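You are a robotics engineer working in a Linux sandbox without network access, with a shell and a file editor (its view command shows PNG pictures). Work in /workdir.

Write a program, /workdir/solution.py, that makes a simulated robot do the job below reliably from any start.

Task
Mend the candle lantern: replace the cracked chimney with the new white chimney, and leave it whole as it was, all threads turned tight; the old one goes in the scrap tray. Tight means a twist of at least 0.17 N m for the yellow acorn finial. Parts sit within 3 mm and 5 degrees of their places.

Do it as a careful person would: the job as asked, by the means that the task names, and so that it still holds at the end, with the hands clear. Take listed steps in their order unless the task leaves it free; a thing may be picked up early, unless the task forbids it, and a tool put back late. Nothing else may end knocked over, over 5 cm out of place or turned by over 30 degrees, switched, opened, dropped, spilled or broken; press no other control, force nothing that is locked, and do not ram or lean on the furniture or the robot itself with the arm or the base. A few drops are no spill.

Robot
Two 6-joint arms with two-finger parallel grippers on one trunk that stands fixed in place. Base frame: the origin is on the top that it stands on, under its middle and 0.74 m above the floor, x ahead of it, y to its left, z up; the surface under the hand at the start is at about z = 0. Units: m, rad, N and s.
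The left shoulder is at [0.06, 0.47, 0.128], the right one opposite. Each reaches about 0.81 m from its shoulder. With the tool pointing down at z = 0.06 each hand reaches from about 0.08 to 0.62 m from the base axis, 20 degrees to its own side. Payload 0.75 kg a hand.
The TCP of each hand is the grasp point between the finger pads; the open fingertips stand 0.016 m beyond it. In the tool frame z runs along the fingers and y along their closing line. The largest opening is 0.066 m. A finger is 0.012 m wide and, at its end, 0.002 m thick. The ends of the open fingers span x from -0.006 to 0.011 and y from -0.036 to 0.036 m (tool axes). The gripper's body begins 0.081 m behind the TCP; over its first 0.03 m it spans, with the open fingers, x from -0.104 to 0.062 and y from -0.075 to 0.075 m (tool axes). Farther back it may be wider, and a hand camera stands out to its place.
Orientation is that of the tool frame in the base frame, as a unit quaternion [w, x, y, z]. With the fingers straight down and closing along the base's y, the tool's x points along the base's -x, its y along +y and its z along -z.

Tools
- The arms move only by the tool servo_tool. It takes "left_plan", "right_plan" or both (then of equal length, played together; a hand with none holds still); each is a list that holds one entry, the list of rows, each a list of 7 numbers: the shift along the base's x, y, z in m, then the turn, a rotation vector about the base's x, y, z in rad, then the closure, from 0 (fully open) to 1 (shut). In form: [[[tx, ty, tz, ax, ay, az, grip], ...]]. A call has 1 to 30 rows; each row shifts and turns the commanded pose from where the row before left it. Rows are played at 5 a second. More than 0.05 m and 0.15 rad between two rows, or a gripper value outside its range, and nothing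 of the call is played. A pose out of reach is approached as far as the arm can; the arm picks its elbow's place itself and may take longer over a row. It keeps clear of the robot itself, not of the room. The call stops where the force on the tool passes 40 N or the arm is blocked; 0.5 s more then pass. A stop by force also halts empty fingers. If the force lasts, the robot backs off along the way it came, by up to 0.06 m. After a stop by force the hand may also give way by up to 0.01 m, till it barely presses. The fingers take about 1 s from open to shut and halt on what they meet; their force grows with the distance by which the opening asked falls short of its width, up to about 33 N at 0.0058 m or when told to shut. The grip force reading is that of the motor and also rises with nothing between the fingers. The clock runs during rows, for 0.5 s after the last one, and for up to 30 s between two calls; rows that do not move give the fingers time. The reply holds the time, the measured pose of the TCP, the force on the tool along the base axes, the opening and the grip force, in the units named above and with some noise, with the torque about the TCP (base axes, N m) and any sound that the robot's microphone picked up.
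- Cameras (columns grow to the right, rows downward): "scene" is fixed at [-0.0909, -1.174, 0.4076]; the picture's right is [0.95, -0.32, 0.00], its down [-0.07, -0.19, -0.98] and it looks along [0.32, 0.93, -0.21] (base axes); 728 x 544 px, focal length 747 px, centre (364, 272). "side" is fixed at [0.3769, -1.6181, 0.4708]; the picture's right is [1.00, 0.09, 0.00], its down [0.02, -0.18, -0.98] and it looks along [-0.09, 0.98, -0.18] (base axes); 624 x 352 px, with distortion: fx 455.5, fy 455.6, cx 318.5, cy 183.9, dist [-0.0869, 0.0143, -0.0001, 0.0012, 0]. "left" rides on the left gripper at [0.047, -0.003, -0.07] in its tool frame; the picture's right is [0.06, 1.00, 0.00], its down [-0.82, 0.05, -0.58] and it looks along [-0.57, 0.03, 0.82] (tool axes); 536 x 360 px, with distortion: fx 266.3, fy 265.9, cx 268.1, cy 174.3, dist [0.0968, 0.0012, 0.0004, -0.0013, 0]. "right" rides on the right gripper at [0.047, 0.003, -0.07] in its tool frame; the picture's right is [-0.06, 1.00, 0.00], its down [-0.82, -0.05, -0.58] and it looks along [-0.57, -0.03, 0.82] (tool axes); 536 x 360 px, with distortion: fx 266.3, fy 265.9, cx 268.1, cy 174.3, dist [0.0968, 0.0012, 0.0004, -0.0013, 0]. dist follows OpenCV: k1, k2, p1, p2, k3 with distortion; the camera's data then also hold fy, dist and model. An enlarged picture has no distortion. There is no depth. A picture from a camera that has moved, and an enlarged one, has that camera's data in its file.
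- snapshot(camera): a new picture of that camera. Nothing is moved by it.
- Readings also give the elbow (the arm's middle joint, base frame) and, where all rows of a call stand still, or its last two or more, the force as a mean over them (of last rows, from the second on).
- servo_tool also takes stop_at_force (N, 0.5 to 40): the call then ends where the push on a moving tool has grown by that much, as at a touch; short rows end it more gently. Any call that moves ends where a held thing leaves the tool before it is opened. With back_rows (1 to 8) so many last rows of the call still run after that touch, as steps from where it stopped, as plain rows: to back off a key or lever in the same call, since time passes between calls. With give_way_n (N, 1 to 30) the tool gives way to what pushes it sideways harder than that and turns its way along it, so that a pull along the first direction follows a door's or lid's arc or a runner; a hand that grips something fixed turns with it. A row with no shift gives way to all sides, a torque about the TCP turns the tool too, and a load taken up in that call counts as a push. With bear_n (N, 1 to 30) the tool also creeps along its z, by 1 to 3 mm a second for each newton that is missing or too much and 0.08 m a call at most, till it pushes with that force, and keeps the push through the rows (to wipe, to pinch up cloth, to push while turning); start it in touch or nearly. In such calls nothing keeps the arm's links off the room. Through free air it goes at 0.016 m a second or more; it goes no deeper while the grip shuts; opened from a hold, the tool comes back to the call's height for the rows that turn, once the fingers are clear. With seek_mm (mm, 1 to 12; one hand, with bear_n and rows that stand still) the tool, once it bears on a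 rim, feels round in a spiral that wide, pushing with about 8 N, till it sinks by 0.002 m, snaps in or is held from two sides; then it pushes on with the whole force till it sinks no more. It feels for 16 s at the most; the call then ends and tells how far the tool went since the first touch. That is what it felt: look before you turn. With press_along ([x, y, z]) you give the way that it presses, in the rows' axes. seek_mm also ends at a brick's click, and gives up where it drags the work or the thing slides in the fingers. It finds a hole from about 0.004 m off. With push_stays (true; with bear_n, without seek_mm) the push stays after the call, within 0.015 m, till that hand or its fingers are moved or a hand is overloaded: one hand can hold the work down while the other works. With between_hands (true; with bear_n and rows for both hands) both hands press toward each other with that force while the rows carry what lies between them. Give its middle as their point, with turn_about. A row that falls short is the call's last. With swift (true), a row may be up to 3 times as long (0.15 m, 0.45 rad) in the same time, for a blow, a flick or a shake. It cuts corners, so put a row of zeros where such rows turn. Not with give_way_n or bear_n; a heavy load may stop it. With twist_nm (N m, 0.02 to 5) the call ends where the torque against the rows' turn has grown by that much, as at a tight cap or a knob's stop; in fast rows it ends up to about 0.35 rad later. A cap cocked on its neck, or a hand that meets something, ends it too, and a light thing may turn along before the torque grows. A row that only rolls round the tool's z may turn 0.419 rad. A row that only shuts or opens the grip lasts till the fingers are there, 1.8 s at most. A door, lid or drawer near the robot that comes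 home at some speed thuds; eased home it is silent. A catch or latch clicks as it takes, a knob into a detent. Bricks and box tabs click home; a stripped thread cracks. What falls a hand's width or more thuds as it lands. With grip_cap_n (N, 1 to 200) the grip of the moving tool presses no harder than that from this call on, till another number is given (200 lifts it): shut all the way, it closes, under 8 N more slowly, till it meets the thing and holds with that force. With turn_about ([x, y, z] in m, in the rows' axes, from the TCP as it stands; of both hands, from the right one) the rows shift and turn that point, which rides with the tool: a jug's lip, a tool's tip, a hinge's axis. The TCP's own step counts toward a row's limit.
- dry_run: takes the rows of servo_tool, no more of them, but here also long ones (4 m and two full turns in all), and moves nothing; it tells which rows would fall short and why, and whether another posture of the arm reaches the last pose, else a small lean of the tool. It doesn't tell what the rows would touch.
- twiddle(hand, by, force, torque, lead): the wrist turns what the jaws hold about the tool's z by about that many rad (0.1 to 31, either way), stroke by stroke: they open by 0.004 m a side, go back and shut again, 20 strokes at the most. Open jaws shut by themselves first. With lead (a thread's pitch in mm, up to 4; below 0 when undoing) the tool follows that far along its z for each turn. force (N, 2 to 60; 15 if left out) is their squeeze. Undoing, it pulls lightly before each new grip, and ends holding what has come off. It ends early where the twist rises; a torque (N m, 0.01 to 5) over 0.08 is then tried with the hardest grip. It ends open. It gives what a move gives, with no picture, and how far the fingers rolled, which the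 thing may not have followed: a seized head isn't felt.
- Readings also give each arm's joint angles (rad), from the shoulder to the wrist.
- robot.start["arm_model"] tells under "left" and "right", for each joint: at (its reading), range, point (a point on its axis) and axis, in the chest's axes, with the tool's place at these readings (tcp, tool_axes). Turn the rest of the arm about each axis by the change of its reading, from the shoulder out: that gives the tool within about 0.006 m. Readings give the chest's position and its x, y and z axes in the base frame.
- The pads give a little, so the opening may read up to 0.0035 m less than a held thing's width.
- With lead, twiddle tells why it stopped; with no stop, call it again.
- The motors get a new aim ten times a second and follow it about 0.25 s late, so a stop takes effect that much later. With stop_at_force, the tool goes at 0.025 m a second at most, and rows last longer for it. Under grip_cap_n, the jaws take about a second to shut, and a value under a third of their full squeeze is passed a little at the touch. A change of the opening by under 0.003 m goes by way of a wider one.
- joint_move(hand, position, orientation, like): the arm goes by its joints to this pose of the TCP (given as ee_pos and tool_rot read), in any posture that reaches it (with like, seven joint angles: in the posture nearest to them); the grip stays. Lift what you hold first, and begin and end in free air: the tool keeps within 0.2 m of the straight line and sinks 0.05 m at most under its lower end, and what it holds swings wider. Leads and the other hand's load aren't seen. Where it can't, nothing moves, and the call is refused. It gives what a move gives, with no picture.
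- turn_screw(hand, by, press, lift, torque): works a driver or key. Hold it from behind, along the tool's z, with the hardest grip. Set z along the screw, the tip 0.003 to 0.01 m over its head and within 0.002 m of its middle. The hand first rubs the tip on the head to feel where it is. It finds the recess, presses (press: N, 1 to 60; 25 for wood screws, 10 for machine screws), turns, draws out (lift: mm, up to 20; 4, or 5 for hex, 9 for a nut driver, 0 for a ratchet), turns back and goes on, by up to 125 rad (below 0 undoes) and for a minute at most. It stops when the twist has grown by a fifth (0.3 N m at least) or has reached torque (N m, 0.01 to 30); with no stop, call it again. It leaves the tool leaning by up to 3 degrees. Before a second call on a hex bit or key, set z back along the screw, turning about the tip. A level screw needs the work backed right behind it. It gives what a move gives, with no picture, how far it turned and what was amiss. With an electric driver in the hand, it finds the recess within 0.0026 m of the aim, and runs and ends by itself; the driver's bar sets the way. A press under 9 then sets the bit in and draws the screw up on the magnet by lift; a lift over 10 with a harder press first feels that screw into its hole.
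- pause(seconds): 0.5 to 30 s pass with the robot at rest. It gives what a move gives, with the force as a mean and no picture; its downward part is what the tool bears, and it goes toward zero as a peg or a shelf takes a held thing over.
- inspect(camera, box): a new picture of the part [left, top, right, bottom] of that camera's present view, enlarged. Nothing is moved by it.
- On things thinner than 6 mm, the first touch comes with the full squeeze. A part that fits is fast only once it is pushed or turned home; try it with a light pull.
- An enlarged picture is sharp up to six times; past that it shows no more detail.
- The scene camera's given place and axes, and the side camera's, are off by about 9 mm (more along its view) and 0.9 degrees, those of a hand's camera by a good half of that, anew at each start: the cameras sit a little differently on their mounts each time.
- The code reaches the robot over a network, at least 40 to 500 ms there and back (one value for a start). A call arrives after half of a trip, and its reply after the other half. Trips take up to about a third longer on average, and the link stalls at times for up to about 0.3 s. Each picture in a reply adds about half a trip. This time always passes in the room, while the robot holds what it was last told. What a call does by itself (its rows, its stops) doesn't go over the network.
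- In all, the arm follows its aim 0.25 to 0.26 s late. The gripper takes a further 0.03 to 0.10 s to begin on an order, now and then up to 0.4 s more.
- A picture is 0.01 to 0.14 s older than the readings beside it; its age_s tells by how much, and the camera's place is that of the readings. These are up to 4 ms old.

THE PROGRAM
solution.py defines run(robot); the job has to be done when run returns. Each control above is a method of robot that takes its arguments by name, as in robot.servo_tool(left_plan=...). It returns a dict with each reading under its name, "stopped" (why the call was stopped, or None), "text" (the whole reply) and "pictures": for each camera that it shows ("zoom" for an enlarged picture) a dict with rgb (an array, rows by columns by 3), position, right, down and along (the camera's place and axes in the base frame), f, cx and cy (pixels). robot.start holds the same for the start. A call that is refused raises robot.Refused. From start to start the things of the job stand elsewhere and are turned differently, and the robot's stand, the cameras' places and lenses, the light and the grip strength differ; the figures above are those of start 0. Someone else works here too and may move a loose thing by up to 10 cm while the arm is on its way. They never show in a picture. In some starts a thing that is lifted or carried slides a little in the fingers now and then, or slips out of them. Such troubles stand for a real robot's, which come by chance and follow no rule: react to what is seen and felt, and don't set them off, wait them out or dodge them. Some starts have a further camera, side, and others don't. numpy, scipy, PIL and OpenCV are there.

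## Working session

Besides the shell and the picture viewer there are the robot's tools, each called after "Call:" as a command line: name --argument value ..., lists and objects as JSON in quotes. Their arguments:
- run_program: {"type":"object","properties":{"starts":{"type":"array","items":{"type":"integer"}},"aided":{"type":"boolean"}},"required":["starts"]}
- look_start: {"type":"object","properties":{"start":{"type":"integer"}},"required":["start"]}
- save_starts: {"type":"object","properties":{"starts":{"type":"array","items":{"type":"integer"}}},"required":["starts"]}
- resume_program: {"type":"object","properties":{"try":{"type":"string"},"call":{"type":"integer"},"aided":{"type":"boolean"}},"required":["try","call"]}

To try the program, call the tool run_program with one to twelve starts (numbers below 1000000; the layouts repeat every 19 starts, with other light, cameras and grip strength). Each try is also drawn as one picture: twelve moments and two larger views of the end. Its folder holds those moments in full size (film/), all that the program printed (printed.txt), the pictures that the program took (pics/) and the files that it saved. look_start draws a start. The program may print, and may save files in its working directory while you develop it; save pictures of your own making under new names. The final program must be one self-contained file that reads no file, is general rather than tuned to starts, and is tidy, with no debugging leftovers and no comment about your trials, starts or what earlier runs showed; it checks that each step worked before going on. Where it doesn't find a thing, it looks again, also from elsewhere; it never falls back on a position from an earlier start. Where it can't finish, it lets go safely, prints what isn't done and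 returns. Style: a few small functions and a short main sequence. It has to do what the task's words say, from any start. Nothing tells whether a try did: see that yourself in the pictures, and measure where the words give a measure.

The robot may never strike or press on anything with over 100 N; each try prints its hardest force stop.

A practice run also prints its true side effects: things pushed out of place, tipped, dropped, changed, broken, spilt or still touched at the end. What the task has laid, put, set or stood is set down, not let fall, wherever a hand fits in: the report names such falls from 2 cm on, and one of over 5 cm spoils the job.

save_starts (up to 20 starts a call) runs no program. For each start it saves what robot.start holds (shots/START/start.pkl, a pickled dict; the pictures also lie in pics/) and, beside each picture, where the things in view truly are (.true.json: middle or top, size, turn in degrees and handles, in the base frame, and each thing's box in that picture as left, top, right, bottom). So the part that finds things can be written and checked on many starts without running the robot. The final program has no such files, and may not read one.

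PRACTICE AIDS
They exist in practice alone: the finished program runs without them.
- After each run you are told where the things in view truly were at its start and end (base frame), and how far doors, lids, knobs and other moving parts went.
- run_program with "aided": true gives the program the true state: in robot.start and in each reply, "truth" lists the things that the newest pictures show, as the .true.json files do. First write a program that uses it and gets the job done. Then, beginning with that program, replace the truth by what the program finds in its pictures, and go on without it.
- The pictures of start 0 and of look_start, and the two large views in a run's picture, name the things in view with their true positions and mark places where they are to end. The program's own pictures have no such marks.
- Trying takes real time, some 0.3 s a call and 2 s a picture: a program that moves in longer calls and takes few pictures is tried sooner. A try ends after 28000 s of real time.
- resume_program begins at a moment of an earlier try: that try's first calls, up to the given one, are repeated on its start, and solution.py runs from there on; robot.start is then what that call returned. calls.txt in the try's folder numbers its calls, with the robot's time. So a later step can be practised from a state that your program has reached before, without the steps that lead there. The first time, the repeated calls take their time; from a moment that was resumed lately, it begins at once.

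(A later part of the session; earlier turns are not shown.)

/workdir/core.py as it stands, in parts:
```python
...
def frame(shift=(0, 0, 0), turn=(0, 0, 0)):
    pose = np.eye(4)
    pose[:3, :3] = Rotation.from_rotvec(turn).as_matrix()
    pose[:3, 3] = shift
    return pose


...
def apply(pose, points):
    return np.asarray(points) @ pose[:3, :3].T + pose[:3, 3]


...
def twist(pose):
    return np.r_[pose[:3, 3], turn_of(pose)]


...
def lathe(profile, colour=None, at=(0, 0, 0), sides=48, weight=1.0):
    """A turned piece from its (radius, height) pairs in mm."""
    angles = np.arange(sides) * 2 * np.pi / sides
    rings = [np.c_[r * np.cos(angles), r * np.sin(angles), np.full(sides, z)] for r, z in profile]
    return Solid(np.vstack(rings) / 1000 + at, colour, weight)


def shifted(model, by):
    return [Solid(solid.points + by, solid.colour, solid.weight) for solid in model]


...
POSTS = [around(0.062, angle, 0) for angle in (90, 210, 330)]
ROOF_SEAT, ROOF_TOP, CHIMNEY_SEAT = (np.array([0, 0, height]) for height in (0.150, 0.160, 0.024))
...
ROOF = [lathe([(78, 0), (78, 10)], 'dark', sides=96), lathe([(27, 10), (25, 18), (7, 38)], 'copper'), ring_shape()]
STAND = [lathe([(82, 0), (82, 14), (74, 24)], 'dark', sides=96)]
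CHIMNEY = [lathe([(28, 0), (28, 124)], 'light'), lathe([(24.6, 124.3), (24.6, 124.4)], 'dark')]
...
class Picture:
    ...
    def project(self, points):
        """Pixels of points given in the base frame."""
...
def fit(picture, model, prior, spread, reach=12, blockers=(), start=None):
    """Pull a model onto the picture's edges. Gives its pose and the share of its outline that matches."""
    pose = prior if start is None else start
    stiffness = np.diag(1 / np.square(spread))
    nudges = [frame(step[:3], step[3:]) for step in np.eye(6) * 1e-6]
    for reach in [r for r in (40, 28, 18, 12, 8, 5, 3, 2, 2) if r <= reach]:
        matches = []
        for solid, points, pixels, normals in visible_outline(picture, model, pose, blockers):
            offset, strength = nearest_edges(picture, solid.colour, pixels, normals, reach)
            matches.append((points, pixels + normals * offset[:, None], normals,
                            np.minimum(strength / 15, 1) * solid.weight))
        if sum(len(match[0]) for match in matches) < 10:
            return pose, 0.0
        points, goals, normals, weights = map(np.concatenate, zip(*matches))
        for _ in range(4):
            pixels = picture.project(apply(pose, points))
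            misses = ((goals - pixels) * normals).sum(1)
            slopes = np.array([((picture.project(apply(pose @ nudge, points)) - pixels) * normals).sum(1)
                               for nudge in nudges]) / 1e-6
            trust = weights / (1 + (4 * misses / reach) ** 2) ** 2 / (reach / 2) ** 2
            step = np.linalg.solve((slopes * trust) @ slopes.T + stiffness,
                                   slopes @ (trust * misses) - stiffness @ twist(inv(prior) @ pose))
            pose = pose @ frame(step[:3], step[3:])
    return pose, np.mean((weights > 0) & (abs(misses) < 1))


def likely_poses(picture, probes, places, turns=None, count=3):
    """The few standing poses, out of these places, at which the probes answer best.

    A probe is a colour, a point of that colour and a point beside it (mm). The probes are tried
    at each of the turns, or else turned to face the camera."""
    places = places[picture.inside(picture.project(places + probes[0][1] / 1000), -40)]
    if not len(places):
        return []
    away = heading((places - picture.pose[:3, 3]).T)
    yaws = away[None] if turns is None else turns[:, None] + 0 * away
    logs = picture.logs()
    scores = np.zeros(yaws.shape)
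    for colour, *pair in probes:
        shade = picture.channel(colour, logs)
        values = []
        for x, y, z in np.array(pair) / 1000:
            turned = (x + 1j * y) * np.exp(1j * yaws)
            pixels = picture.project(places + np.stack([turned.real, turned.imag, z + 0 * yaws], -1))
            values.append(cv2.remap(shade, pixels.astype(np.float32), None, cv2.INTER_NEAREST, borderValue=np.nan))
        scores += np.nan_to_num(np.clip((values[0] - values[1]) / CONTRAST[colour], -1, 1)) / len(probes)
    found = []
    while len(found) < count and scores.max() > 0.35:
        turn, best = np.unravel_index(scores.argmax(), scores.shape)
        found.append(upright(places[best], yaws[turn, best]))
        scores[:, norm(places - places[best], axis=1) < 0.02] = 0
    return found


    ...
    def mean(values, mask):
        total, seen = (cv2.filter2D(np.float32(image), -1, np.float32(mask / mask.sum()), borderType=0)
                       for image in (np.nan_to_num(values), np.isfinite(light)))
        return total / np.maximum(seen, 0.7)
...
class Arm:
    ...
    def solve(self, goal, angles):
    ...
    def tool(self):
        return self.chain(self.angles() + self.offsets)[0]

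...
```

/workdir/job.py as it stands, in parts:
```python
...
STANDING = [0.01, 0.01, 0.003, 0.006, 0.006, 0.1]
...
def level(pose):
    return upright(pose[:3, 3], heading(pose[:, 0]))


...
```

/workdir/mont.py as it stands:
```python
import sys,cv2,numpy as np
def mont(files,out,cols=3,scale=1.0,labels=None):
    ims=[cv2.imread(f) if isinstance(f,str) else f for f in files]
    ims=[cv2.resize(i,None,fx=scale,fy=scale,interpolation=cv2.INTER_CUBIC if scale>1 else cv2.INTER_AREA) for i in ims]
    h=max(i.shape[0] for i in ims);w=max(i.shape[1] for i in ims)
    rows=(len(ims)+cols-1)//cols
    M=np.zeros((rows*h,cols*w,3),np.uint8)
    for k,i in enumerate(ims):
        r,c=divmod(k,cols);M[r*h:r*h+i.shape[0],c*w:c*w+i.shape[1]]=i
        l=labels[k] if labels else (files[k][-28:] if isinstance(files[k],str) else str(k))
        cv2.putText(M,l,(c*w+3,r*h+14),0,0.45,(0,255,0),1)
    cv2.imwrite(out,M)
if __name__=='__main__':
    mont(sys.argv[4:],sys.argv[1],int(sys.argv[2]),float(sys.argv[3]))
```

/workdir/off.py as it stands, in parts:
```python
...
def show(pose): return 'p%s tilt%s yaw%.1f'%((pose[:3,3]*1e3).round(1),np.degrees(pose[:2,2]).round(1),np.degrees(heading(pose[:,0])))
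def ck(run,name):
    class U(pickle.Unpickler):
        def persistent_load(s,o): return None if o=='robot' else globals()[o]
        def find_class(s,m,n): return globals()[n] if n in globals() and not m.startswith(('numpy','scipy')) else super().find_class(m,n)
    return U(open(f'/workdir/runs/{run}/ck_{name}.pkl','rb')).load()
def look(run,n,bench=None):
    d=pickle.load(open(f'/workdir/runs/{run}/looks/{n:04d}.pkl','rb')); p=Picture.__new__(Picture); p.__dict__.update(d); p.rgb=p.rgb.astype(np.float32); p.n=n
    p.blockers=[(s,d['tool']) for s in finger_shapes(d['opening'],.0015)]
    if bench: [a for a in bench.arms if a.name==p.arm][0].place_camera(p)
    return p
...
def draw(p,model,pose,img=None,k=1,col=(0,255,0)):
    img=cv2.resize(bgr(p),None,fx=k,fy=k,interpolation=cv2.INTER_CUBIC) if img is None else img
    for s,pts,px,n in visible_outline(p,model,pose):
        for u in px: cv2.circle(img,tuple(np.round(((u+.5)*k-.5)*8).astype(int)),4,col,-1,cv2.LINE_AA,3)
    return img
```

View /workdir/v/a.png

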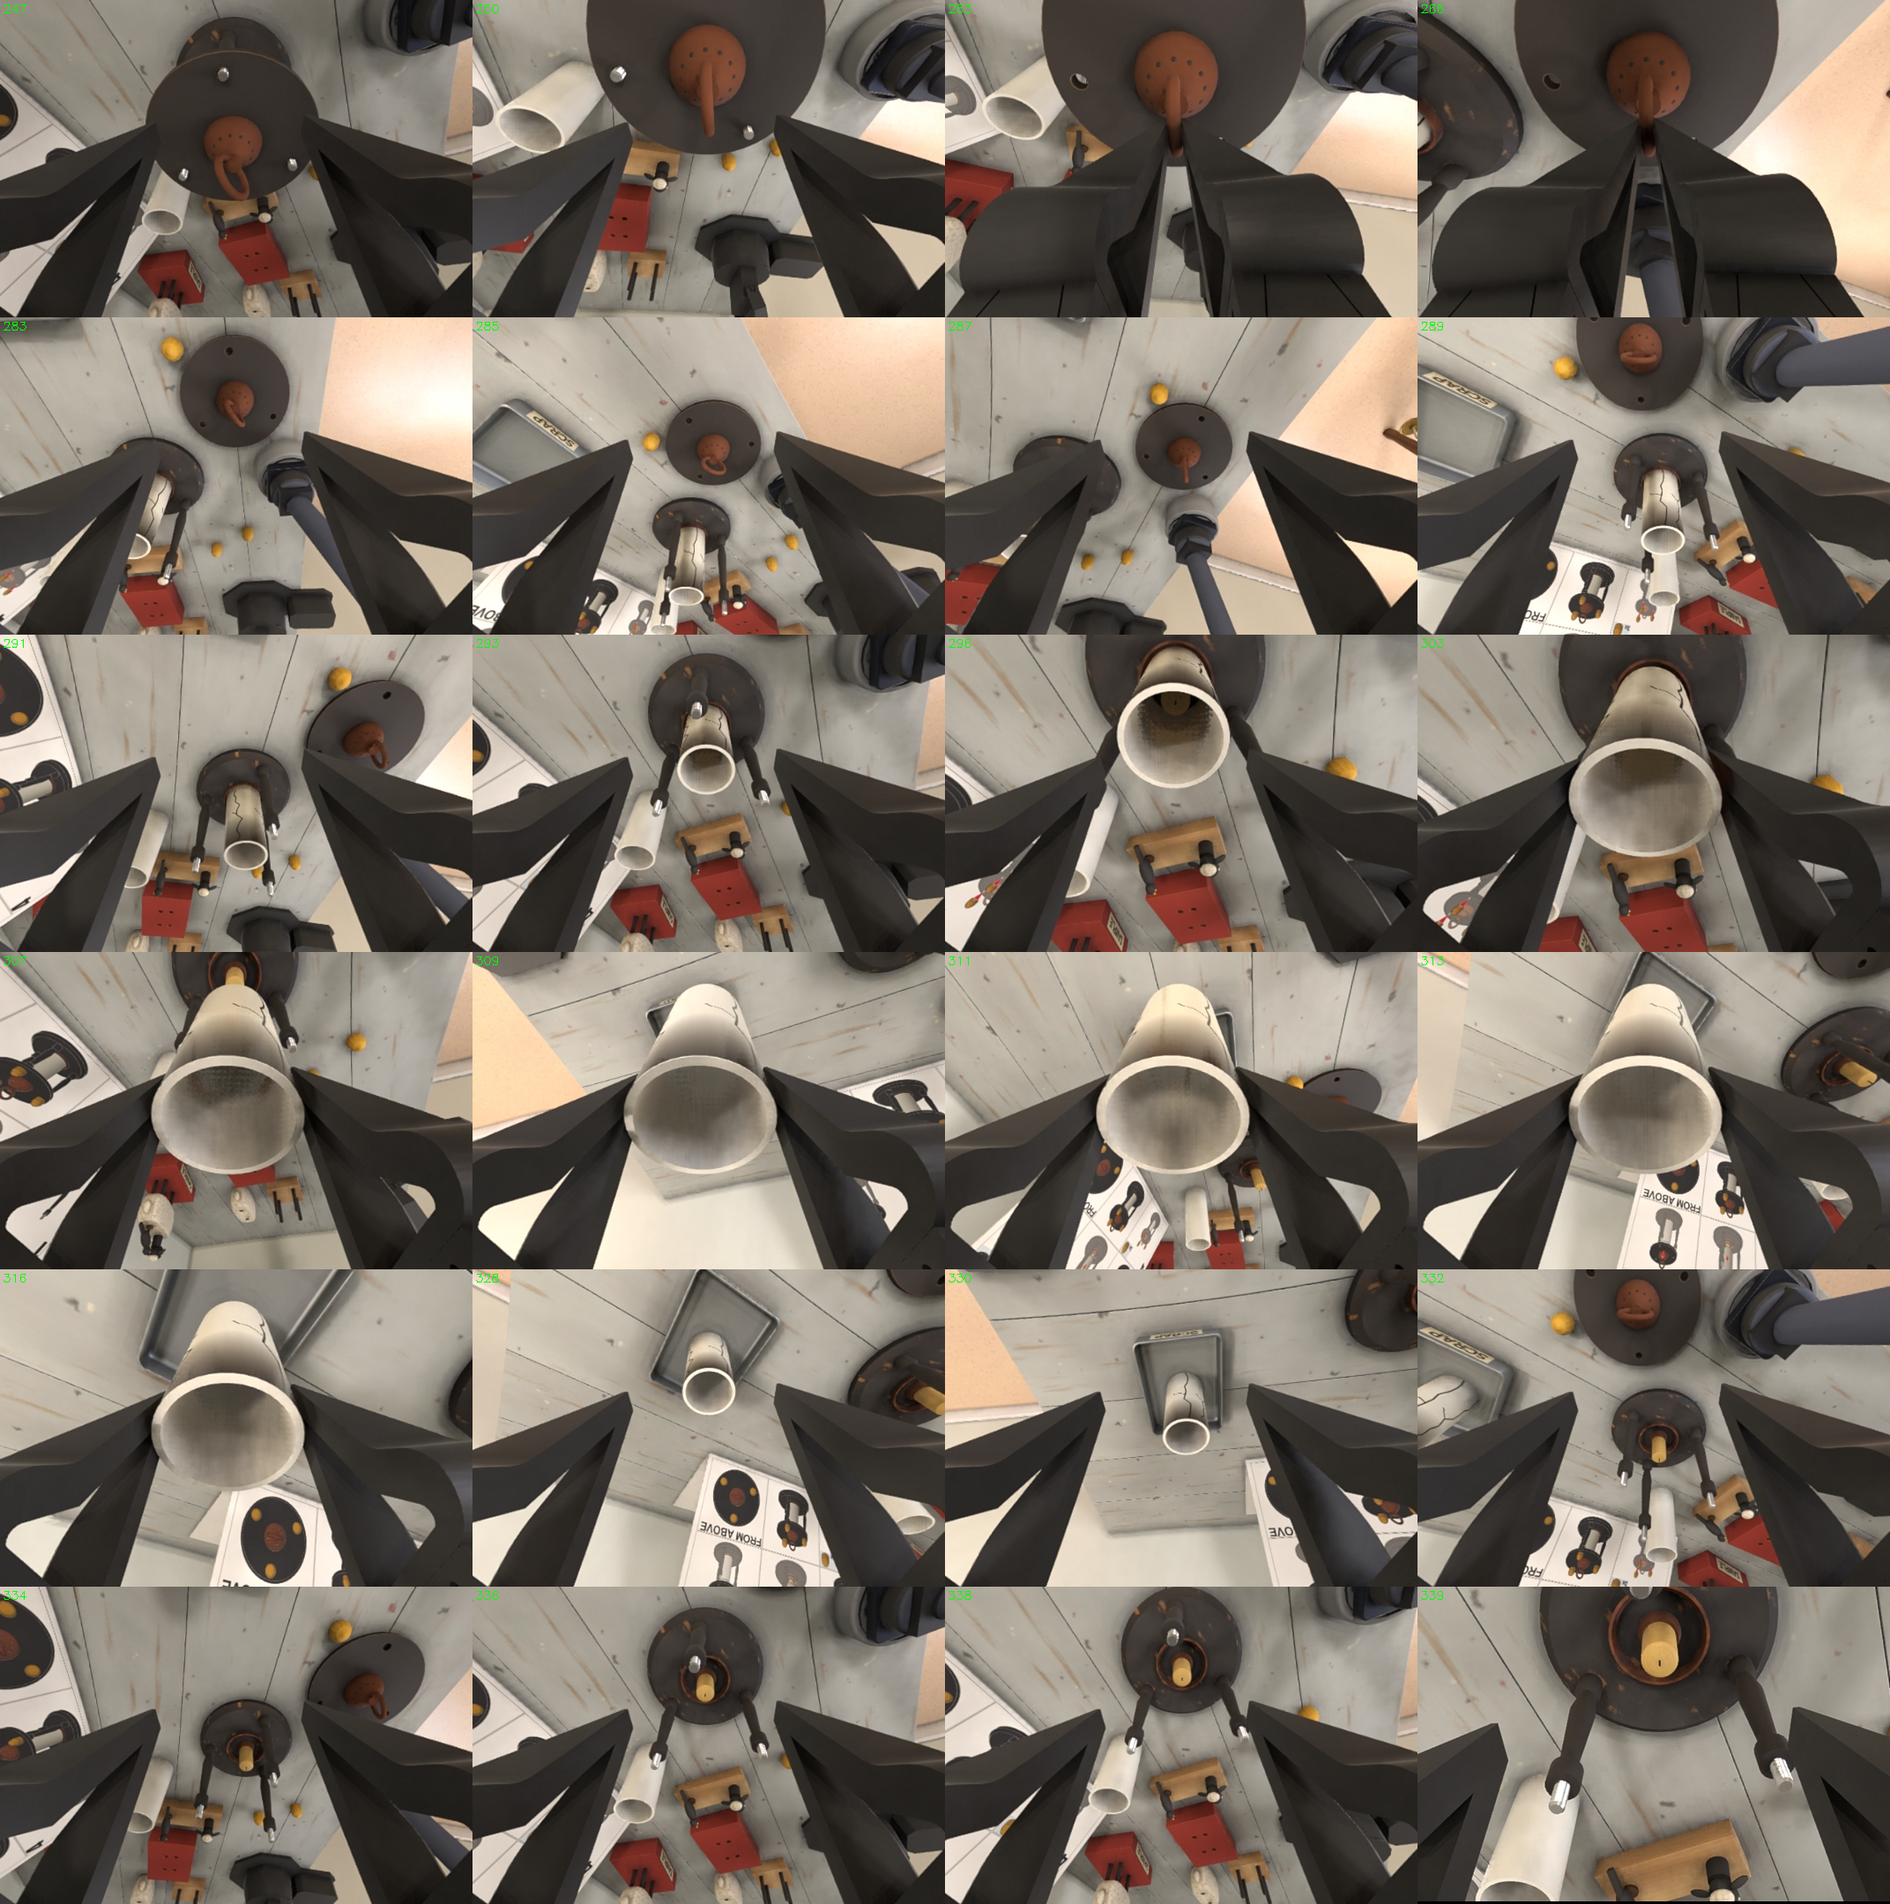

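```bash
cd /workdir && cat > t23.py <<'E'
from off import *
run='019_start3'; b=ck(run,'old')[1]
def post(at):
    return [lathe([(9,24),(9,40)],'dark',at,16),lathe([(6,44),(8.5,68),(5.5,135)],'dark',at,16),lathe([(9,140),(9,150)],'dark',at,24),lathe([(4,150),(4,169)],'light',at,24)]
M=STAND+[s for p in POSTS for s in post(p)]+[lathe([(33.5,24),(33.5,33)],'copper'),lathe([(11,40),(11,80)],'yellow')]
ims=[]
for n,k in((339,2),):
    p=look(run,n); pose,q=fit(p,M,b.lantern.pose,STANDING,12); print(show(pose),q)
    ims+= [draw(p,M,pose,k=k)]
p=look(run,263); pose=p.tool@p.grip
R=ROOF+[lathe([(5,10.1),(5,10.2)],'dark',at,24) for at in POSTS]
pose,q=fit(p,ROOF,pose,[.005]*3+[.05]*3,12); print(show(pose),q)
im=draw(p,R,pose,k=6); ims.append(im[:720,400:400+1072])
p=look(run,250); pose,q=fit(p,ROOF,b.lantern.pose@frame(ROOF_SEAT),[.005]*3+[.05]*3,12); print(show(pose),q)
im=draw(p,R+[lathe([(4,10),(4,19)],'light',at,24) for at in POSTS],pose,k=5); ims.append(im[200:920,700:700+1072])
p=look(run,334); pose,q=fit(p,M,b.lantern.pose,STANDING,12); print(show(pose),q)
im=draw(p,M,pose,k=4); ims.append(im[480:1200,600:600+1072])
mont(ims,'v/a.png',2)
E
python3 t23.py
```

```text
p[225.5   5.9   0.8] tilt[-0.1 -0.1] yaw-75.6 0.7051546391752578
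p[226.    4.6 189.8] tilt[-0.6 -1.2] yaw-76.3 0.8894736842105263
p[226.5   7.  150.3] tilt[-0.2 -0.3] yaw-75.6 0.9216589861751152
p[225.1   9.   -0. ] tilt[-0.1  0.1] yaw-75.1 0.7168458781362007
```

View /workdir/v/a.png

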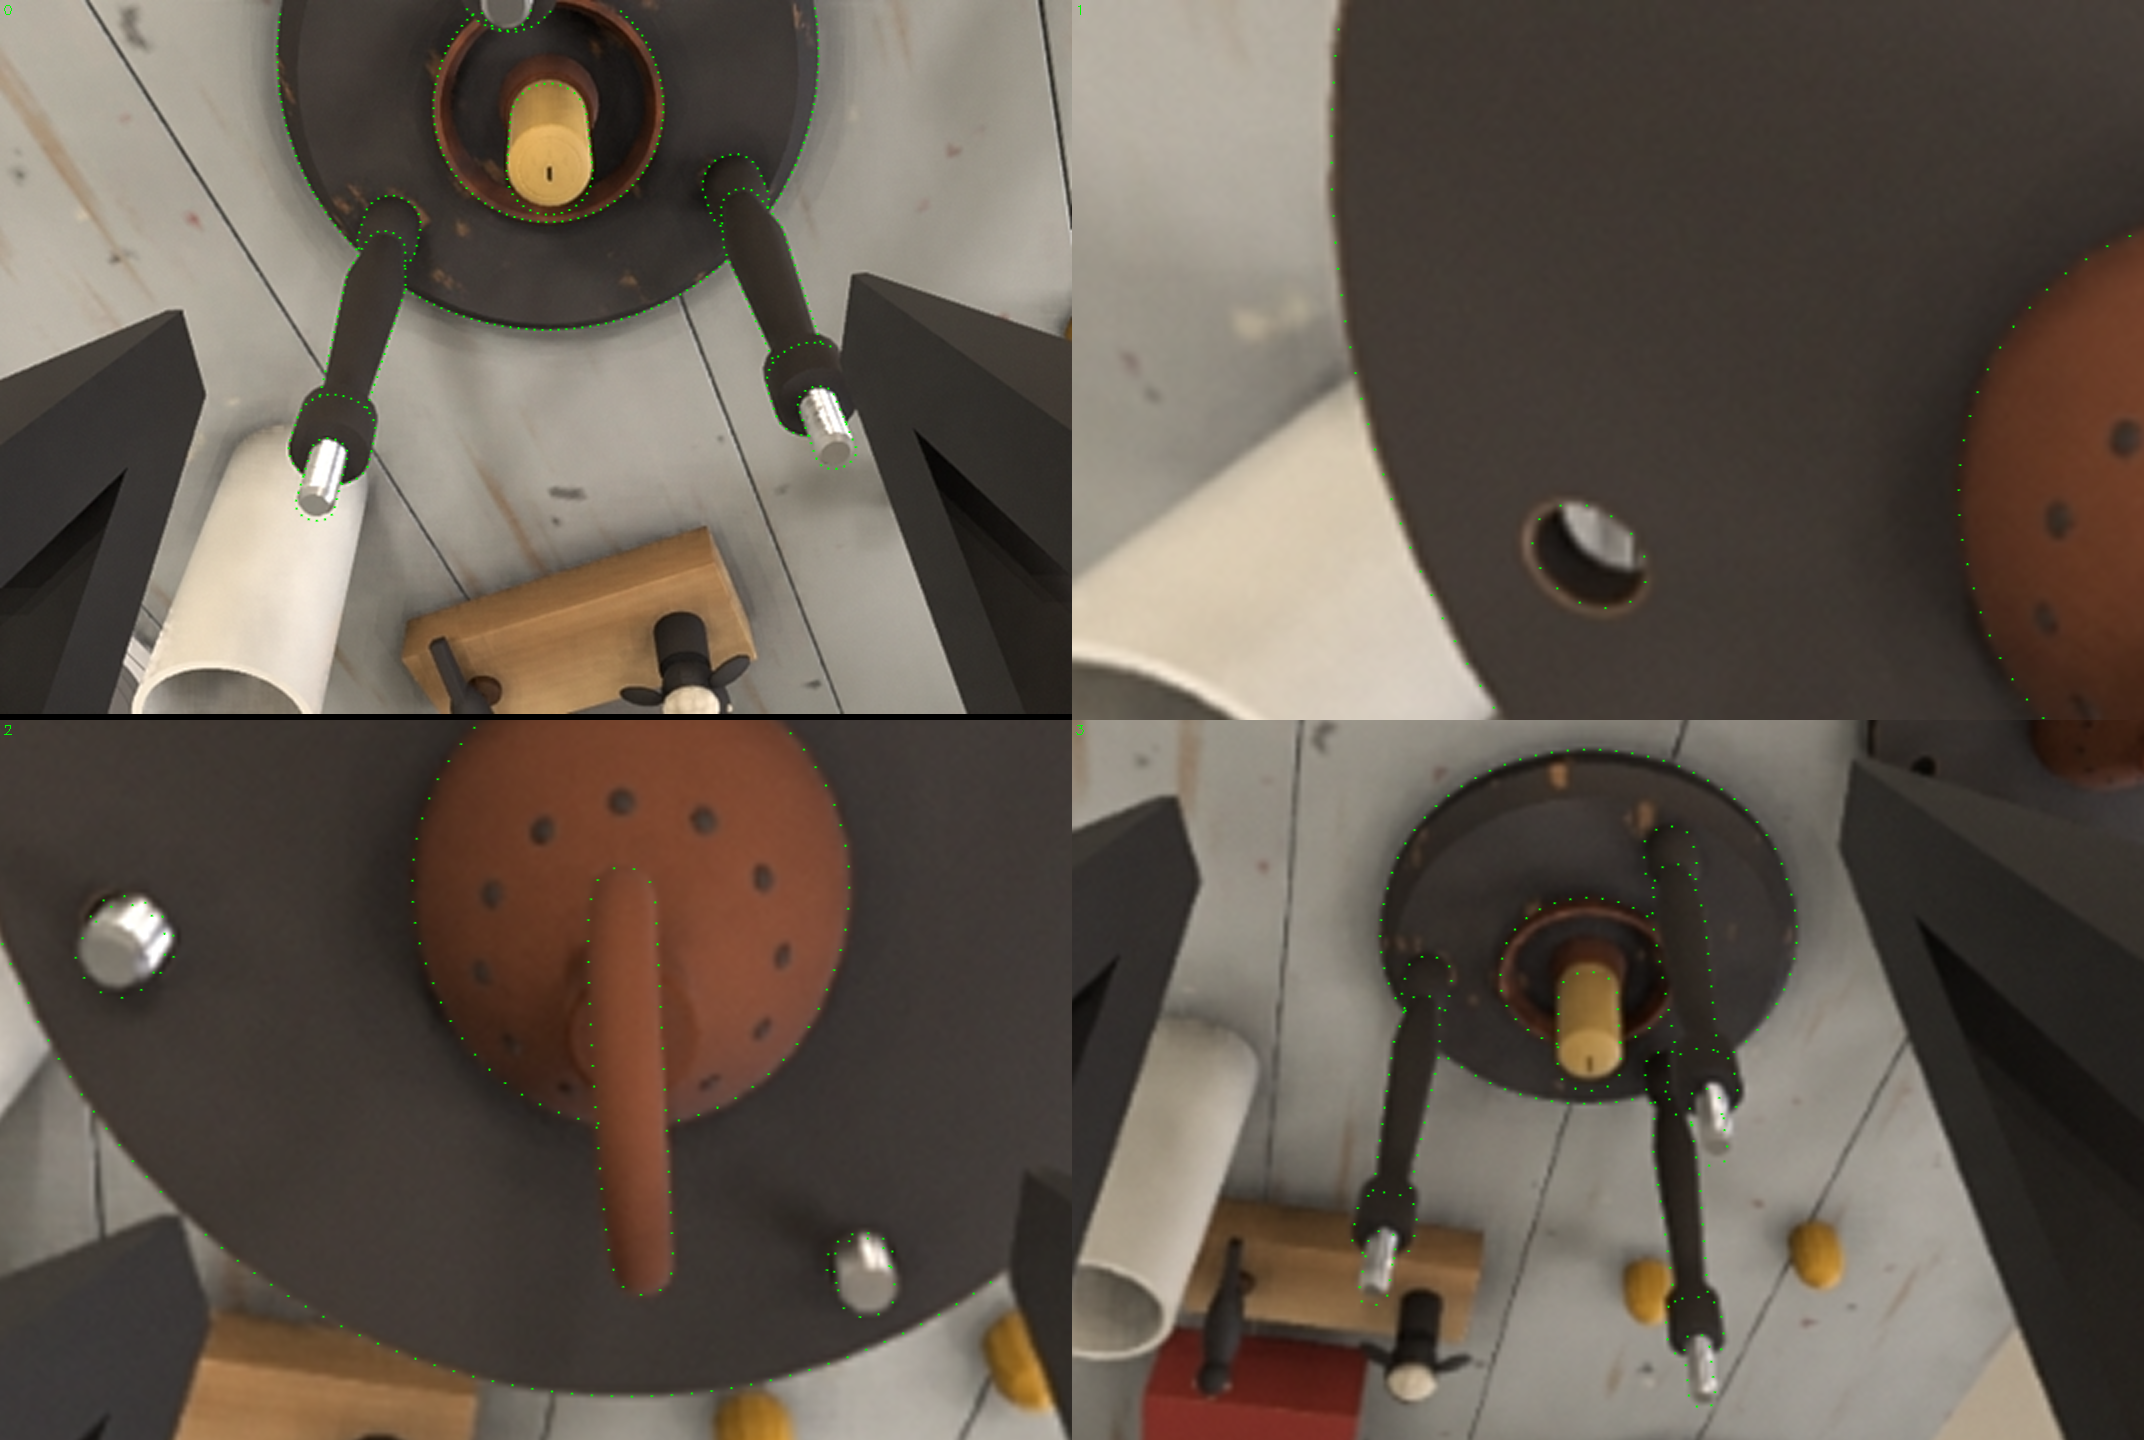

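```bash
cd /workdir && cat > t24.py <<'E'
from off import *
run='019_start3'; b=ck(run,'old')[1]
for name,extra in (('none',[]),('copper',[lathe([(5.9,10.3),(5.9,10.4)],'copper',at,24) for at in POSTS]),('dark',[lathe([(5,10.3),(5,10.4)],'dark',at,24) for at in POSTS])):
    R=ROOF+extra; print(name)
    for r,n in((run,263),(run,266),('015_start3',261)):
        p=look(r,n); out=[]
        for dy in(-.04,0,.04):
            pose=p.tool@p.grip@frame([0,0,.08],[0,0,dy])
            pose,q=fit(p,shifted(R,[0,0,-.08]),pose,[.003]*3+[.05]*3,18); out.append('%s q%.2f'%(show(pose@frame([0,0,-.08])),q))
        print('  ',n,' | '.join(out))
    for n in(283,285,287,289,291):
        p=look(run,n); out=[]
        for dy in(-.1,0,.1):
            pose,q=fit(p,R,level(b.roof.pose)@frame(turn=[0,0,dy]),STANDING,12); out.append('%s q%.2f'%(show(pose),q))
        print('  ',n,' | '.join(out),[t['yaw'] for t in p.truth if 'roof' in t['name']])
def post(at):
    return [lathe([(6,44),(8.5,68),(5.5,138)],'dark',at,16),lathe([(9,138),(9,150)],'dark',at,24),lathe([(4,150),(4,168),(3,169)],'light',at,24)]
M=STAND+[s for p in POSTS for s in post(p)]+[lathe([(33.5,24),(33.5,33)],'copper'),lathe([(11,38),(11,76)],'yellow')]
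CH=[lathe([(30,24),(30,148)])]
for ns,extra in (((247,250),shifted(ROOF,ROOF_SEAT)+CH),((283,285,289,291,293,296),CH),((303,307,311,313,328,332,334,336,338,339),[])):
    for n in ns:
        p=look(run,n)
        if p.load: p.blockers+=[(s,p.tool@p.grip) for s in CHIMNEY]
        t=time.time(); pose,q=fit(p,M+extra,level(b.lantern.pose)@frame([.002,-.002,0],[0,0,.03]),STANDING,12); print(n,show(pose),round(q,2),round(time.time()-t,2))
E
python3 t24.py
```

```text
none
   263 p[226.    4.6 189.9] tilt[-0.5 -1.2] yaw-77.0 q0.89 | p[226.    4.6 189.8] tilt[-0.6 -1.2] yaw-76.3 q0.89 | p[226.    4.6 189.8] tilt[-0.6 -1.2] yaw-74.6 q0.85
   266 p[  71.  -121.5   39.9] tilt[-0.   0.2] yaw-59.6 q0.89 | p[  71.  -121.5   39.9] tilt[-0.   0.2] yaw-58.8 q0.91 | p[  71.  -121.5   39.9] tilt[-0.   0.2] yaw-56.9 q0.90
   261 p[226.4  10.5 190. ] tilt[-0.2  0.6] yaw-77.1 q0.88 | p[226.4  10.5 190. ] tilt[-0.2  0.6] yaw-75.1 q0.88 | p[226.3  10.5 190. ] tilt[-0.2  0.6] yaw-73.6 q0.87
   283 p[  74.1 -122.6    1. ] tilt[-0. -0.] yaw-64.8 q0.90 | p[  74.  -122.5    0.9] tilt[-0.1 -0.1] yaw-58.6 q0.97 | p[  74.1 -122.6    1. ] tilt[-0.  -0.1] yaw-56.5 q0.96 [-59.0]
   285 p[  72.1 -122.9   -0.1] tilt[0.1 0.1] yaw-63.0 q0.96 | p[  72.1 -123.     0. ] tilt[0.1 0.1] yaw-58.6 q0.98 | p[  72.1 -122.9   -0.1] tilt[0.1 0.1] yaw-55.1 q0.97 [-59.0]
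   287 p[  73.5 -121.7    1.4] tilt[-0.1 -0.1] yaw-65.3 q0.93 | p[  73.5 -121.7    1.4] tilt[-0.1 -0.1] yaw-58.2 q0.96 | p[  73.5 -121.7    1.4] tilt[-0.  -0.1] yaw-54.7 q0.94 [-59.0]
   289 p[  73.3 -124.4    0.3] tilt[ 0. -0.] yaw-63.2 q0.82 | p[  73.3 -124.4    0.3] tilt[ 0. -0.] yaw-58.3 q0.89 | p[  73.3 -124.4    0.3] tilt[ 0. -0.] yaw-54.6 q0.89 [-59.0]
   291 p[  73.8 -123.9   -1.7] tilt[-0.2 -0. ] yaw-63.6 q0.85 | p[  73.7 -123.9   -1.9] tilt[-0.3 -0.1] yaw-59.3 q0.93 | p[  73.8 -123.9   -1.8] tilt[-0.2 -0.1] yaw-55.3 q0.91 [-59.0]
copper
   263 p[226.    4.6 189.9] tilt[-0.6 -1.1] yaw-76.5 q0.89 | p[226.    4.6 189.9] tilt[-0.6 -1.2] yaw-76.4 q0.89 | p[226.    4.6 189.9] tilt[-0.6 -1.2] yaw-76.2 q0.89
   266 p[  71.  -121.5   39.9] tilt[-0.   0.2] yaw-58.9 q0.89 | p[  71.  -121.5   39.9] tilt[-0.   0.2] yaw-58.8 q0.89 | p[  71.  -121.5   39.9] tilt[-0.   0.2] yaw-58.4 q0.90
   261 p[226.4  10.5 190. ] tilt[-0.2  0.6] yaw-75.7 q0.87 | p[226.4  10.5 190. ] tilt[-0.2  0.6] yaw-75.4 q0.88 | p[226.4  10.5 190. ] tilt[-0.2  0.6] yaw-75.2 q0.87
   283 p[  74.1 -122.5    1. ] tilt[-0. -0.] yaw-66.9 q0.74 | p[  74.1 -122.5    0.9] tilt[-0.1 -0.1] yaw-57.9 q0.81 | p[  74.1 -122.6    1. ] tilt[-0.  -0.1] yaw-57.4 q0.82 [-59.0]
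   285 p[  72.1 -122.9   -0.1] tilt[0.1 0.1] yaw-63.0 q0.73 | p[  72.1 -123.     0.1] tilt[0.1 0.1] yaw-57.7 q0.81 | p[  72.1 -122.9   -0. ] tilt[0.1 0.1] yaw-55.2 q0.77 [-59.0]
   287 p[  73.5 -121.7    1.4] tilt[-0.1 -0.1] yaw-65.8 q0.75 | p[  73.5 -121.7    1.4] tilt[-0.1 -0.1] yaw-58.1 q0.79 | p[  73.5 -121.7    1.4] tilt[-0.  -0.1] yaw-54.7 q0.75 [-59.0]
   289 p[  73.3 -124.4    0.3] tilt[ 0. -0.] yaw-65.9 q0.71 | p[  73.3 -124.4    0.3] tilt[ 0. -0.] yaw-58.4 q0.83 | p[  73.3 -124.4    0.3] tilt[ 0. -0.] yaw-54.7 q0.77 [-59.0]
   291 p[  73.8 -123.9   -1.8] tilt[-0.2 -0.1] yaw-64.4 q0.74 | p[  73.7 -123.9   -1.9] tilt[-0.2 -0.1] yaw-59.9 q0.82 | p[  73.9 -123.9   -1.7] tilt[-0.2 -0.1] yaw-55.8 q0.79 [-59.0]
dark
   263 p[226.    4.5 189.9] tilt[-0.5 -1.1] yaw-76.7 q0.86 | p[226.    4.5 189.9] tilt[-0.5 -1.1] yaw-76.7 q0.86 | p[226.    4.6 189.9] tilt[-0.6 -1.1] yaw-75.9 q0.85
   266 p[  71.  -121.5   39.9] tilt[-0.   0.2] yaw-59.1 q0.88 | p[  71.  -121.5   39.9] tilt[-0.   0.2] yaw-59.0 q0.88 | p[  71.  -121.5   39.9] tilt[-0.   0.2] yaw-58.4 q0.89
   261 p[226.4  10.5 190. ] tilt[-0.2  0.6] yaw-75.8 q0.85 | p[226.4  10.5 190. ] tilt[-0.2  0.6] yaw-75.0 q0.85 | p[226.4  10.5 190. ] tilt[-0.2  0.6] yaw-74.9 q0.85
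   283 p[  74.  -122.4    0.8] tilt[-0.1 -0. ] yaw-59.2 q0.91 | p[  74.  -122.5    0.9] tilt[-0.1 -0.1] yaw-57.8 q0.92 | p[  74.  -122.6    1. ] tilt[-0.1 -0.1] yaw-57.7 q0.91 [-59.0]
   285 p[  72.1 -122.9   -0. ] tilt[0.1 0.1] yaw-59.7 q0.93 | p[  72.1 -122.9    0. ] tilt[0.1 0.1] yaw-59.4 q0.93 | p[  72.1 -123.     0. ] tilt[0.1 0.1] yaw-58.5 q0.96 [-59.0]
   287 p[  73.5 -121.7    1.4] tilt[-0.1 -0.1] yaw-59.4 q0.88 | p[  73.5 -121.7    1.4] tilt[-0.1 -0.1] yaw-59.3 q0.89 | p[  73.4 -121.7    1.4] tilt[-0.1 -0.1] yaw-57.2 q0.87 [-59.0]
   289 p[  73.3 -124.4    0.3] tilt[ 0. -0.] yaw-59.5 q0.84 | p[  73.3 -124.4    0.3] tilt[-0. -0.] yaw-57.5 q0.85 | p[  73.3 -124.4    0.3] tilt[-0. -0.] yaw-57.4 q0.85 [-59.0]
   291 p[  73.8 -123.9   -1.8] tilt[-0.3 -0.1] yaw-58.7 q0.92 | p[  73.7 -123.9   -1.8] tilt[-0.3 -0.1] yaw-58.4 q0.93 | p[  73.8 -124.    -1.8] tilt[-0.3 -0.1] yaw-57.8 q0.93 [-59.0]
247 p[225.7   6.5   0.1] tilt[0.1 0.1] yaw-75.5 0.77 0.5
250 p[227.    7.6   0.3] tilt[-0.2 -0.2] yaw-75.4 0.92 0.42
283 p[226.1  11.3   1.3] tilt[0.  0.1] yaw-75.5 0.93 0.35
285 p[225.2  11.1  -1. ] tilt[0.1 0. ] yaw-74.8 0.78 0.36
289 p[225.1   8.8   0.6] tilt[ 0.1 -0. ] yaw-75.4 0.75 0.38
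291 p[225.    9.2  -0.1] tilt[-0.   0.1] yaw-74.9 0.76 0.39
293 p[225.5   6.6   0.5] tilt[ 0.  -0.1] yaw-75.6 0.77 0.4
296 p[225.6   6.6   0.7] tilt[ 0.1 -0.1] yaw-75.5 0.89 0.3
303 p[225.3   6.6   0.6] tilt[-0.   0.1] yaw-75.6 0.78 0.37
307 p[226.7   5.4   0.4] tilt[-0.1  0. ] yaw-75.7 0.84 0.34
311 p[223.4   3.4  -0.3] tilt[-0.1 -0. ] yaw-73.6 0.74 0.35
313 p[222.3   4.9  -0.2] tilt[0. 0.] yaw-74.1 0.66 0.32
328 p[222.9   6.2  -0.9] tilt[-0. -0.] yaw-74.8 0.74 0.26
332 p[225.    8.4  -0.3] tilt[0.1 0.1] yaw-75.7 0.78 0.38
334 p[225.1   9.2  -0.3] tilt[-0.1  0. ] yaw-74.9 0.75 0.38
336 p[225.5   6.6   0.7] tilt[-0.1 -0.1] yaw-75.7 0.81 0.38
338 p[225.6   6.1   0.8] tilt[-0.1 -0.1] yaw-75.6 0.8 0.38
339 p[225.5   5.8   0.7] tilt[-0.1 -0.1] yaw-75.6 0.74 0.39
```

```bash
cd /workdir && cp core.py core_v2.py && python3 - <<'E'
s=open('core.py').read()
a=s.index("            matches.append((points, pixels + normals"); b=s.index("def likely_poses")
s=s[:a]+'''            matches.append((points, pixels, normals, offset, np.minimum(strength / 15, 1) * solid.weight))
        if sum(len(match[0]) for match in matches) < 10:
            return pose, 0.0
        points, pixels, normals, offsets, weights = map(np.concatenate, zip(*matches))
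        slopes = np.array([((picture.project(apply(pose @ nudge, points)) - pixels) * normals).sum(1)
                           for nudge in nudges]) / 1e-6
        misses = offsets
        for _ in range(4):
            trust = weights / (1 + (4 * misses / reach) ** 2) ** 2 / (reach / 2) ** 2
            step = np.linalg.solve((slopes * trust) @ slopes.T + stiffness,
                                   slopes @ (trust * offsets) - stiffness @ twist(inv(prior) @ pose))
            misses = offsets - step @ slopes
        pose = pose @ frame(step[:3], step[3:])
    return pose, np.mean((weights > 0) & (abs(misses) < 1))


'''+s[b:]
open('core.py','w').write(s)
E
python3 t24.py | cut -c1-200
```

```text
none
   263 p[226.    4.6 189.9] tilt[-0.5 -1.2] yaw-77.0 q0.89 | p[226.    4.6 189.8] tilt[-0.6 -1.2] yaw-76.3 q0.89 | p[226.    4.6 189.8] tilt[-0.6 -1.2] yaw-74.6 q0.85
   266 p[  71.  -121.5   39.9] tilt[-0.   0.2] yaw-59.6 q0.90 | p[  71.  -121.5   39.9] tilt[-0.   0.2] yaw-58.9 q0.90 | p[  71.  -121.5   39.9] tilt[-0.   0.2] yaw-57.0 q0.90
   261 p[226.4  10.5 190. ] tilt[-0.2  0.6] yaw-77.2 q0.89 | p[226.4  10.5 190. ] tilt[-0.2  0.6] yaw-75.1 q0.88 | p[226.3  10.5 190. ] tilt[-0.2  0.6] yaw-73.5 q0.87
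   283 p[  74.1 -122.6    1. ] tilt[ 0. -0.] yaw-64.7 q0.90 | p[  74.  -122.5    0.9] tilt[-0.1 -0.1] yaw-58.6 q0.97 | p[  74.1 -122.6    1. ] tilt[-0.  -0.1] yaw-56.5 q0.96 [-59.0]
   285 p[  72.1 -122.9   -0.1] tilt[0.1 0.1] yaw-63.0 q0.97 | p[  72.1 -123.     0. ] tilt[0.1 0.1] yaw-58.6 q0.98 | p[  72.1 -122.9   -0. ] tilt[0.1 0.1] yaw-55.1 q0.97 [-59.0]
   287 p[  73.5 -121.7    1.4] tilt[-0.1 -0.1] yaw-65.2 q0.93 | p[  73.5 -121.7    1.4] tilt[-0.1 -0.1] yaw-58.2 q0.96 | p[  73.5 -121.7    1.4] tilt[-0.  -0.1] yaw-54.7 q0.94 [-59.0]
   289 p[  73.3 -124.4    0.3] tilt[ 0. -0.] yaw-63.3 q0.82 | p[  73.3 -124.4    0.3] tilt[ 0. -0.] yaw-58.2 q0.89 | p[  73.3 -124.4    0.3] tilt[ 0. -0.] yaw-54.7 q0.89 [-59.0]
   291 p[  73.8 -123.9   -1.8] tilt[-0.2 -0. ] yaw-63.8 q0.84 | p[  73.7 -123.9   -1.9] tilt[-0.3 -0.1] yaw-59.3 q0.93 | p[  73.8 -123.9   -1.8] tilt[-0.2 -0.1] yaw-55.3 q0.90 [-59.0]
copper
   263 p[226.    4.6 189.9] tilt[-0.6 -1.1] yaw-76.5 q0.89 | p[226.    4.6 189.9] tilt[-0.6 -1.2] yaw-76.4 q0.89 | p[226.    4.6 189.9] tilt[-0.6 -1.2] yaw-76.2 q0.88
   266 p[  71.  -121.5   39.9] tilt[-0.   0.2] yaw-58.9 q0.89 | p[  71.  -121.5   39.9] tilt[-0.   0.2] yaw-58.8 q0.89 | p[  71.  -121.5   39.9] tilt[-0.   0.2] yaw-58.4 q0.90
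   261 p[226.4  10.5 190. ] tilt[-0.2  0.6] yaw-75.7 q0.87 | p[226.4  10.5 190. ] tilt[-0.2  0.6] yaw-75.4 q0.88 | p[226.4  10.5 190. ] tilt[-0.2  0.6] yaw-75.2 q0.87
   283 p[  74.1 -122.5    1. ] tilt[-0. -0.] yaw-66.9 q0.74 | p[  74.1 -122.5    0.9] tilt[-0.1 -0.1] yaw-57.9 q0.81 | p[  74.1 -122.6    1. ] tilt[-0.  -0.1] yaw-57.3 q0.82 [-59.0]
   285 p[  72.1 -122.9   -0.1] tilt[0.1 0.1] yaw-63.0 q0.74 | p[  72.1 -123.     0.1] tilt[0.1 0.1] yaw-57.7 q0.81 | p[  72.1 -122.9   -0.1] tilt[0.1 0.1] yaw-55.0 q0.77 [-59.0]
   287 p[  73.5 -121.7    1.4] tilt[-0.1 -0.1] yaw-65.8 q0.75 | p[  73.5 -121.7    1.4] tilt[-0.1 -0.1] yaw-58.3 q0.79 | p[  73.5 -121.7    1.4] tilt[-0.  -0.1] yaw-54.8 q0.75 [-59.0]
   289 p[  73.3 -124.4    0.3] tilt[ 0. -0.] yaw-65.8 q0.71 | p[  73.3 -124.4    0.3] tilt[ 0. -0.] yaw-58.4 q0.83 | p[  73.3 -124.4    0.3] tilt[ 0. -0.] yaw-54.6 q0.77 [-59.0]
   291 p[  73.8 -123.9   -1.8] tilt[-0.2 -0. ] yaw-64.3 q0.72 | p[  73.8 -123.9   -1.9] tilt[-0.2 -0.1] yaw-59.9 q0.82 | p[  73.8 -123.9   -1.8] tilt[-0.2 -0.1] yaw-55.5 q0.79 [-59.0]
dark
   263 p[226.    4.5 189.9] tilt[-0.5 -1.1] yaw-76.7 q0.86 | p[226.    4.5 189.9] tilt[-0.5 -1.1] yaw-76.7 q0.86 | p[226.    4.6 189.9] tilt[-0.6 -1.2] yaw-75.9 q0.85
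   266 p[  71.  -121.5   39.9] tilt[-0.   0.2] yaw-59.1 q0.88 | p[  71.  -121.5   39.9] tilt[-0.   0.2] yaw-59.0 q0.88 | p[  71.  -121.5   39.9] tilt[-0.   0.2] yaw-58.4 q0.89
   261 p[226.4  10.5 190. ] tilt[-0.2  0.6] yaw-75.8 q0.84 | p[226.4  10.5 190. ] tilt[-0.2  0.6] yaw-75.0 q0.85 | p[226.4  10.5 190. ] tilt[-0.2  0.6] yaw-74.9 q0.85
   283 p[  74.  -122.4    0.8] tilt[-0.1 -0. ] yaw-59.2 q0.92 | p[  74.  -122.5    0.9] tilt[-0.1 -0.1] yaw-57.8 q0.92 | p[  74.  -122.6    0.9] tilt[-0.1 -0.1] yaw-57.7 q0.91 [-59.0]
   285 p[  72.1 -122.9   -0. ] tilt[0.1 0.1] yaw-59.7 q0.93 | p[  72.1 -122.9    0. ] tilt[0.1 0.1] yaw-59.4 q0.93 | p[  72.1 -123.     0. ] tilt[0.1 0.1] yaw-58.5 q0.96 [-59.0]
   287 p[  73.5 -121.7    1.4] tilt[-0.1 -0.1] yaw-59.3 q0.88 | p[  73.5 -121.7    1.4] tilt[-0.1 -0.1] yaw-59.3 q0.89 | p[  73.4 -121.7    1.4] tilt[-0.1 -0.1] yaw-57.2 q0.87 [-59.0]
   289 p[  73.3 -124.4    0.3] tilt[ 0. -0.] yaw-59.5 q0.84 | p[  73.3 -124.4    0.3] tilt[-0. -0.] yaw-57.5 q0.85 | p[  73.3 -124.4    0.3] tilt[-0. -0.] yaw-57.4 q0.85 [-59.0]
   291 p[  73.8 -123.9   -1.8] tilt[-0.3 -0.1] yaw-58.7 q0.92 | p[  73.7 -123.9   -1.8] tilt[-0.3 -0.1] yaw-58.4 q0.93 | p[  73.8 -124.    -1.8] tilt[-0.3 -0.1] yaw-57.8 q0.92 [-59.0]
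247 p[225.7   6.5   0.1] tilt[0.1 0.1] yaw-75.5 0.77 0.45
250 p[227.    7.6   0.3] tilt[-0.2 -0.2] yaw-75.4 0.92 0.38
283 p[226.1  11.3   1.3] tilt[0.  0.1] yaw-75.5 0.93 0.33
285 p[225.2  11.1  -1. ] tilt[0.1 0. ] yaw-74.8 0.78 0.35
289 p[225.1   8.8   0.6] tilt[ 0.1 -0. ] yaw-75.4 0.75 0.36
291 p[225.    9.2  -0.1] tilt[-0.   0.1] yaw-74.9 0.76 0.36
293 p[225.5   6.6   0.5] tilt[ 0.  -0.1] yaw-75.6 0.77 0.37
296 p[225.6   6.6   0.7] tilt[ 0.1 -0.1] yaw-75.5 0.89 0.29
303 p[225.3   6.6   0.6] tilt[-0.   0.1] yaw-75.6 0.78 0.31
307 p[226.7   5.4   0.4] tilt[-0.1  0. ] yaw-75.7 0.84 0.34
311 p[223.4   3.4  -0.3] tilt[-0.1 -0. ] yaw-73.6 0.74 0.28
313 p[222.3   4.9  -0.2] tilt[0. 0.] yaw-74.1 0.66 0.36
328 p[222.9   6.3  -1. ] tilt[-0. -0.] yaw-74.8 0.76 0.31
332 p[225.    8.4  -0.3] tilt[0.1 0.1] yaw-75.7 0.79 0.53
334 p[225.1   9.2  -0.3] tilt[-0.1  0. ] yaw-74.9 0.75 0.35
336 p[225.5   6.6   0.7] tilt[-0.1 -0.1] yaw-75.7 0.81 0.38
338 p[225.6   6.1   0.8] tilt[-0.1 -0.1] yaw-75.6 0.8 0.36
339 p[225.5   5.8   0.7] tilt[-0.1 -0.1] yaw-75.6 0.74 0.36
```

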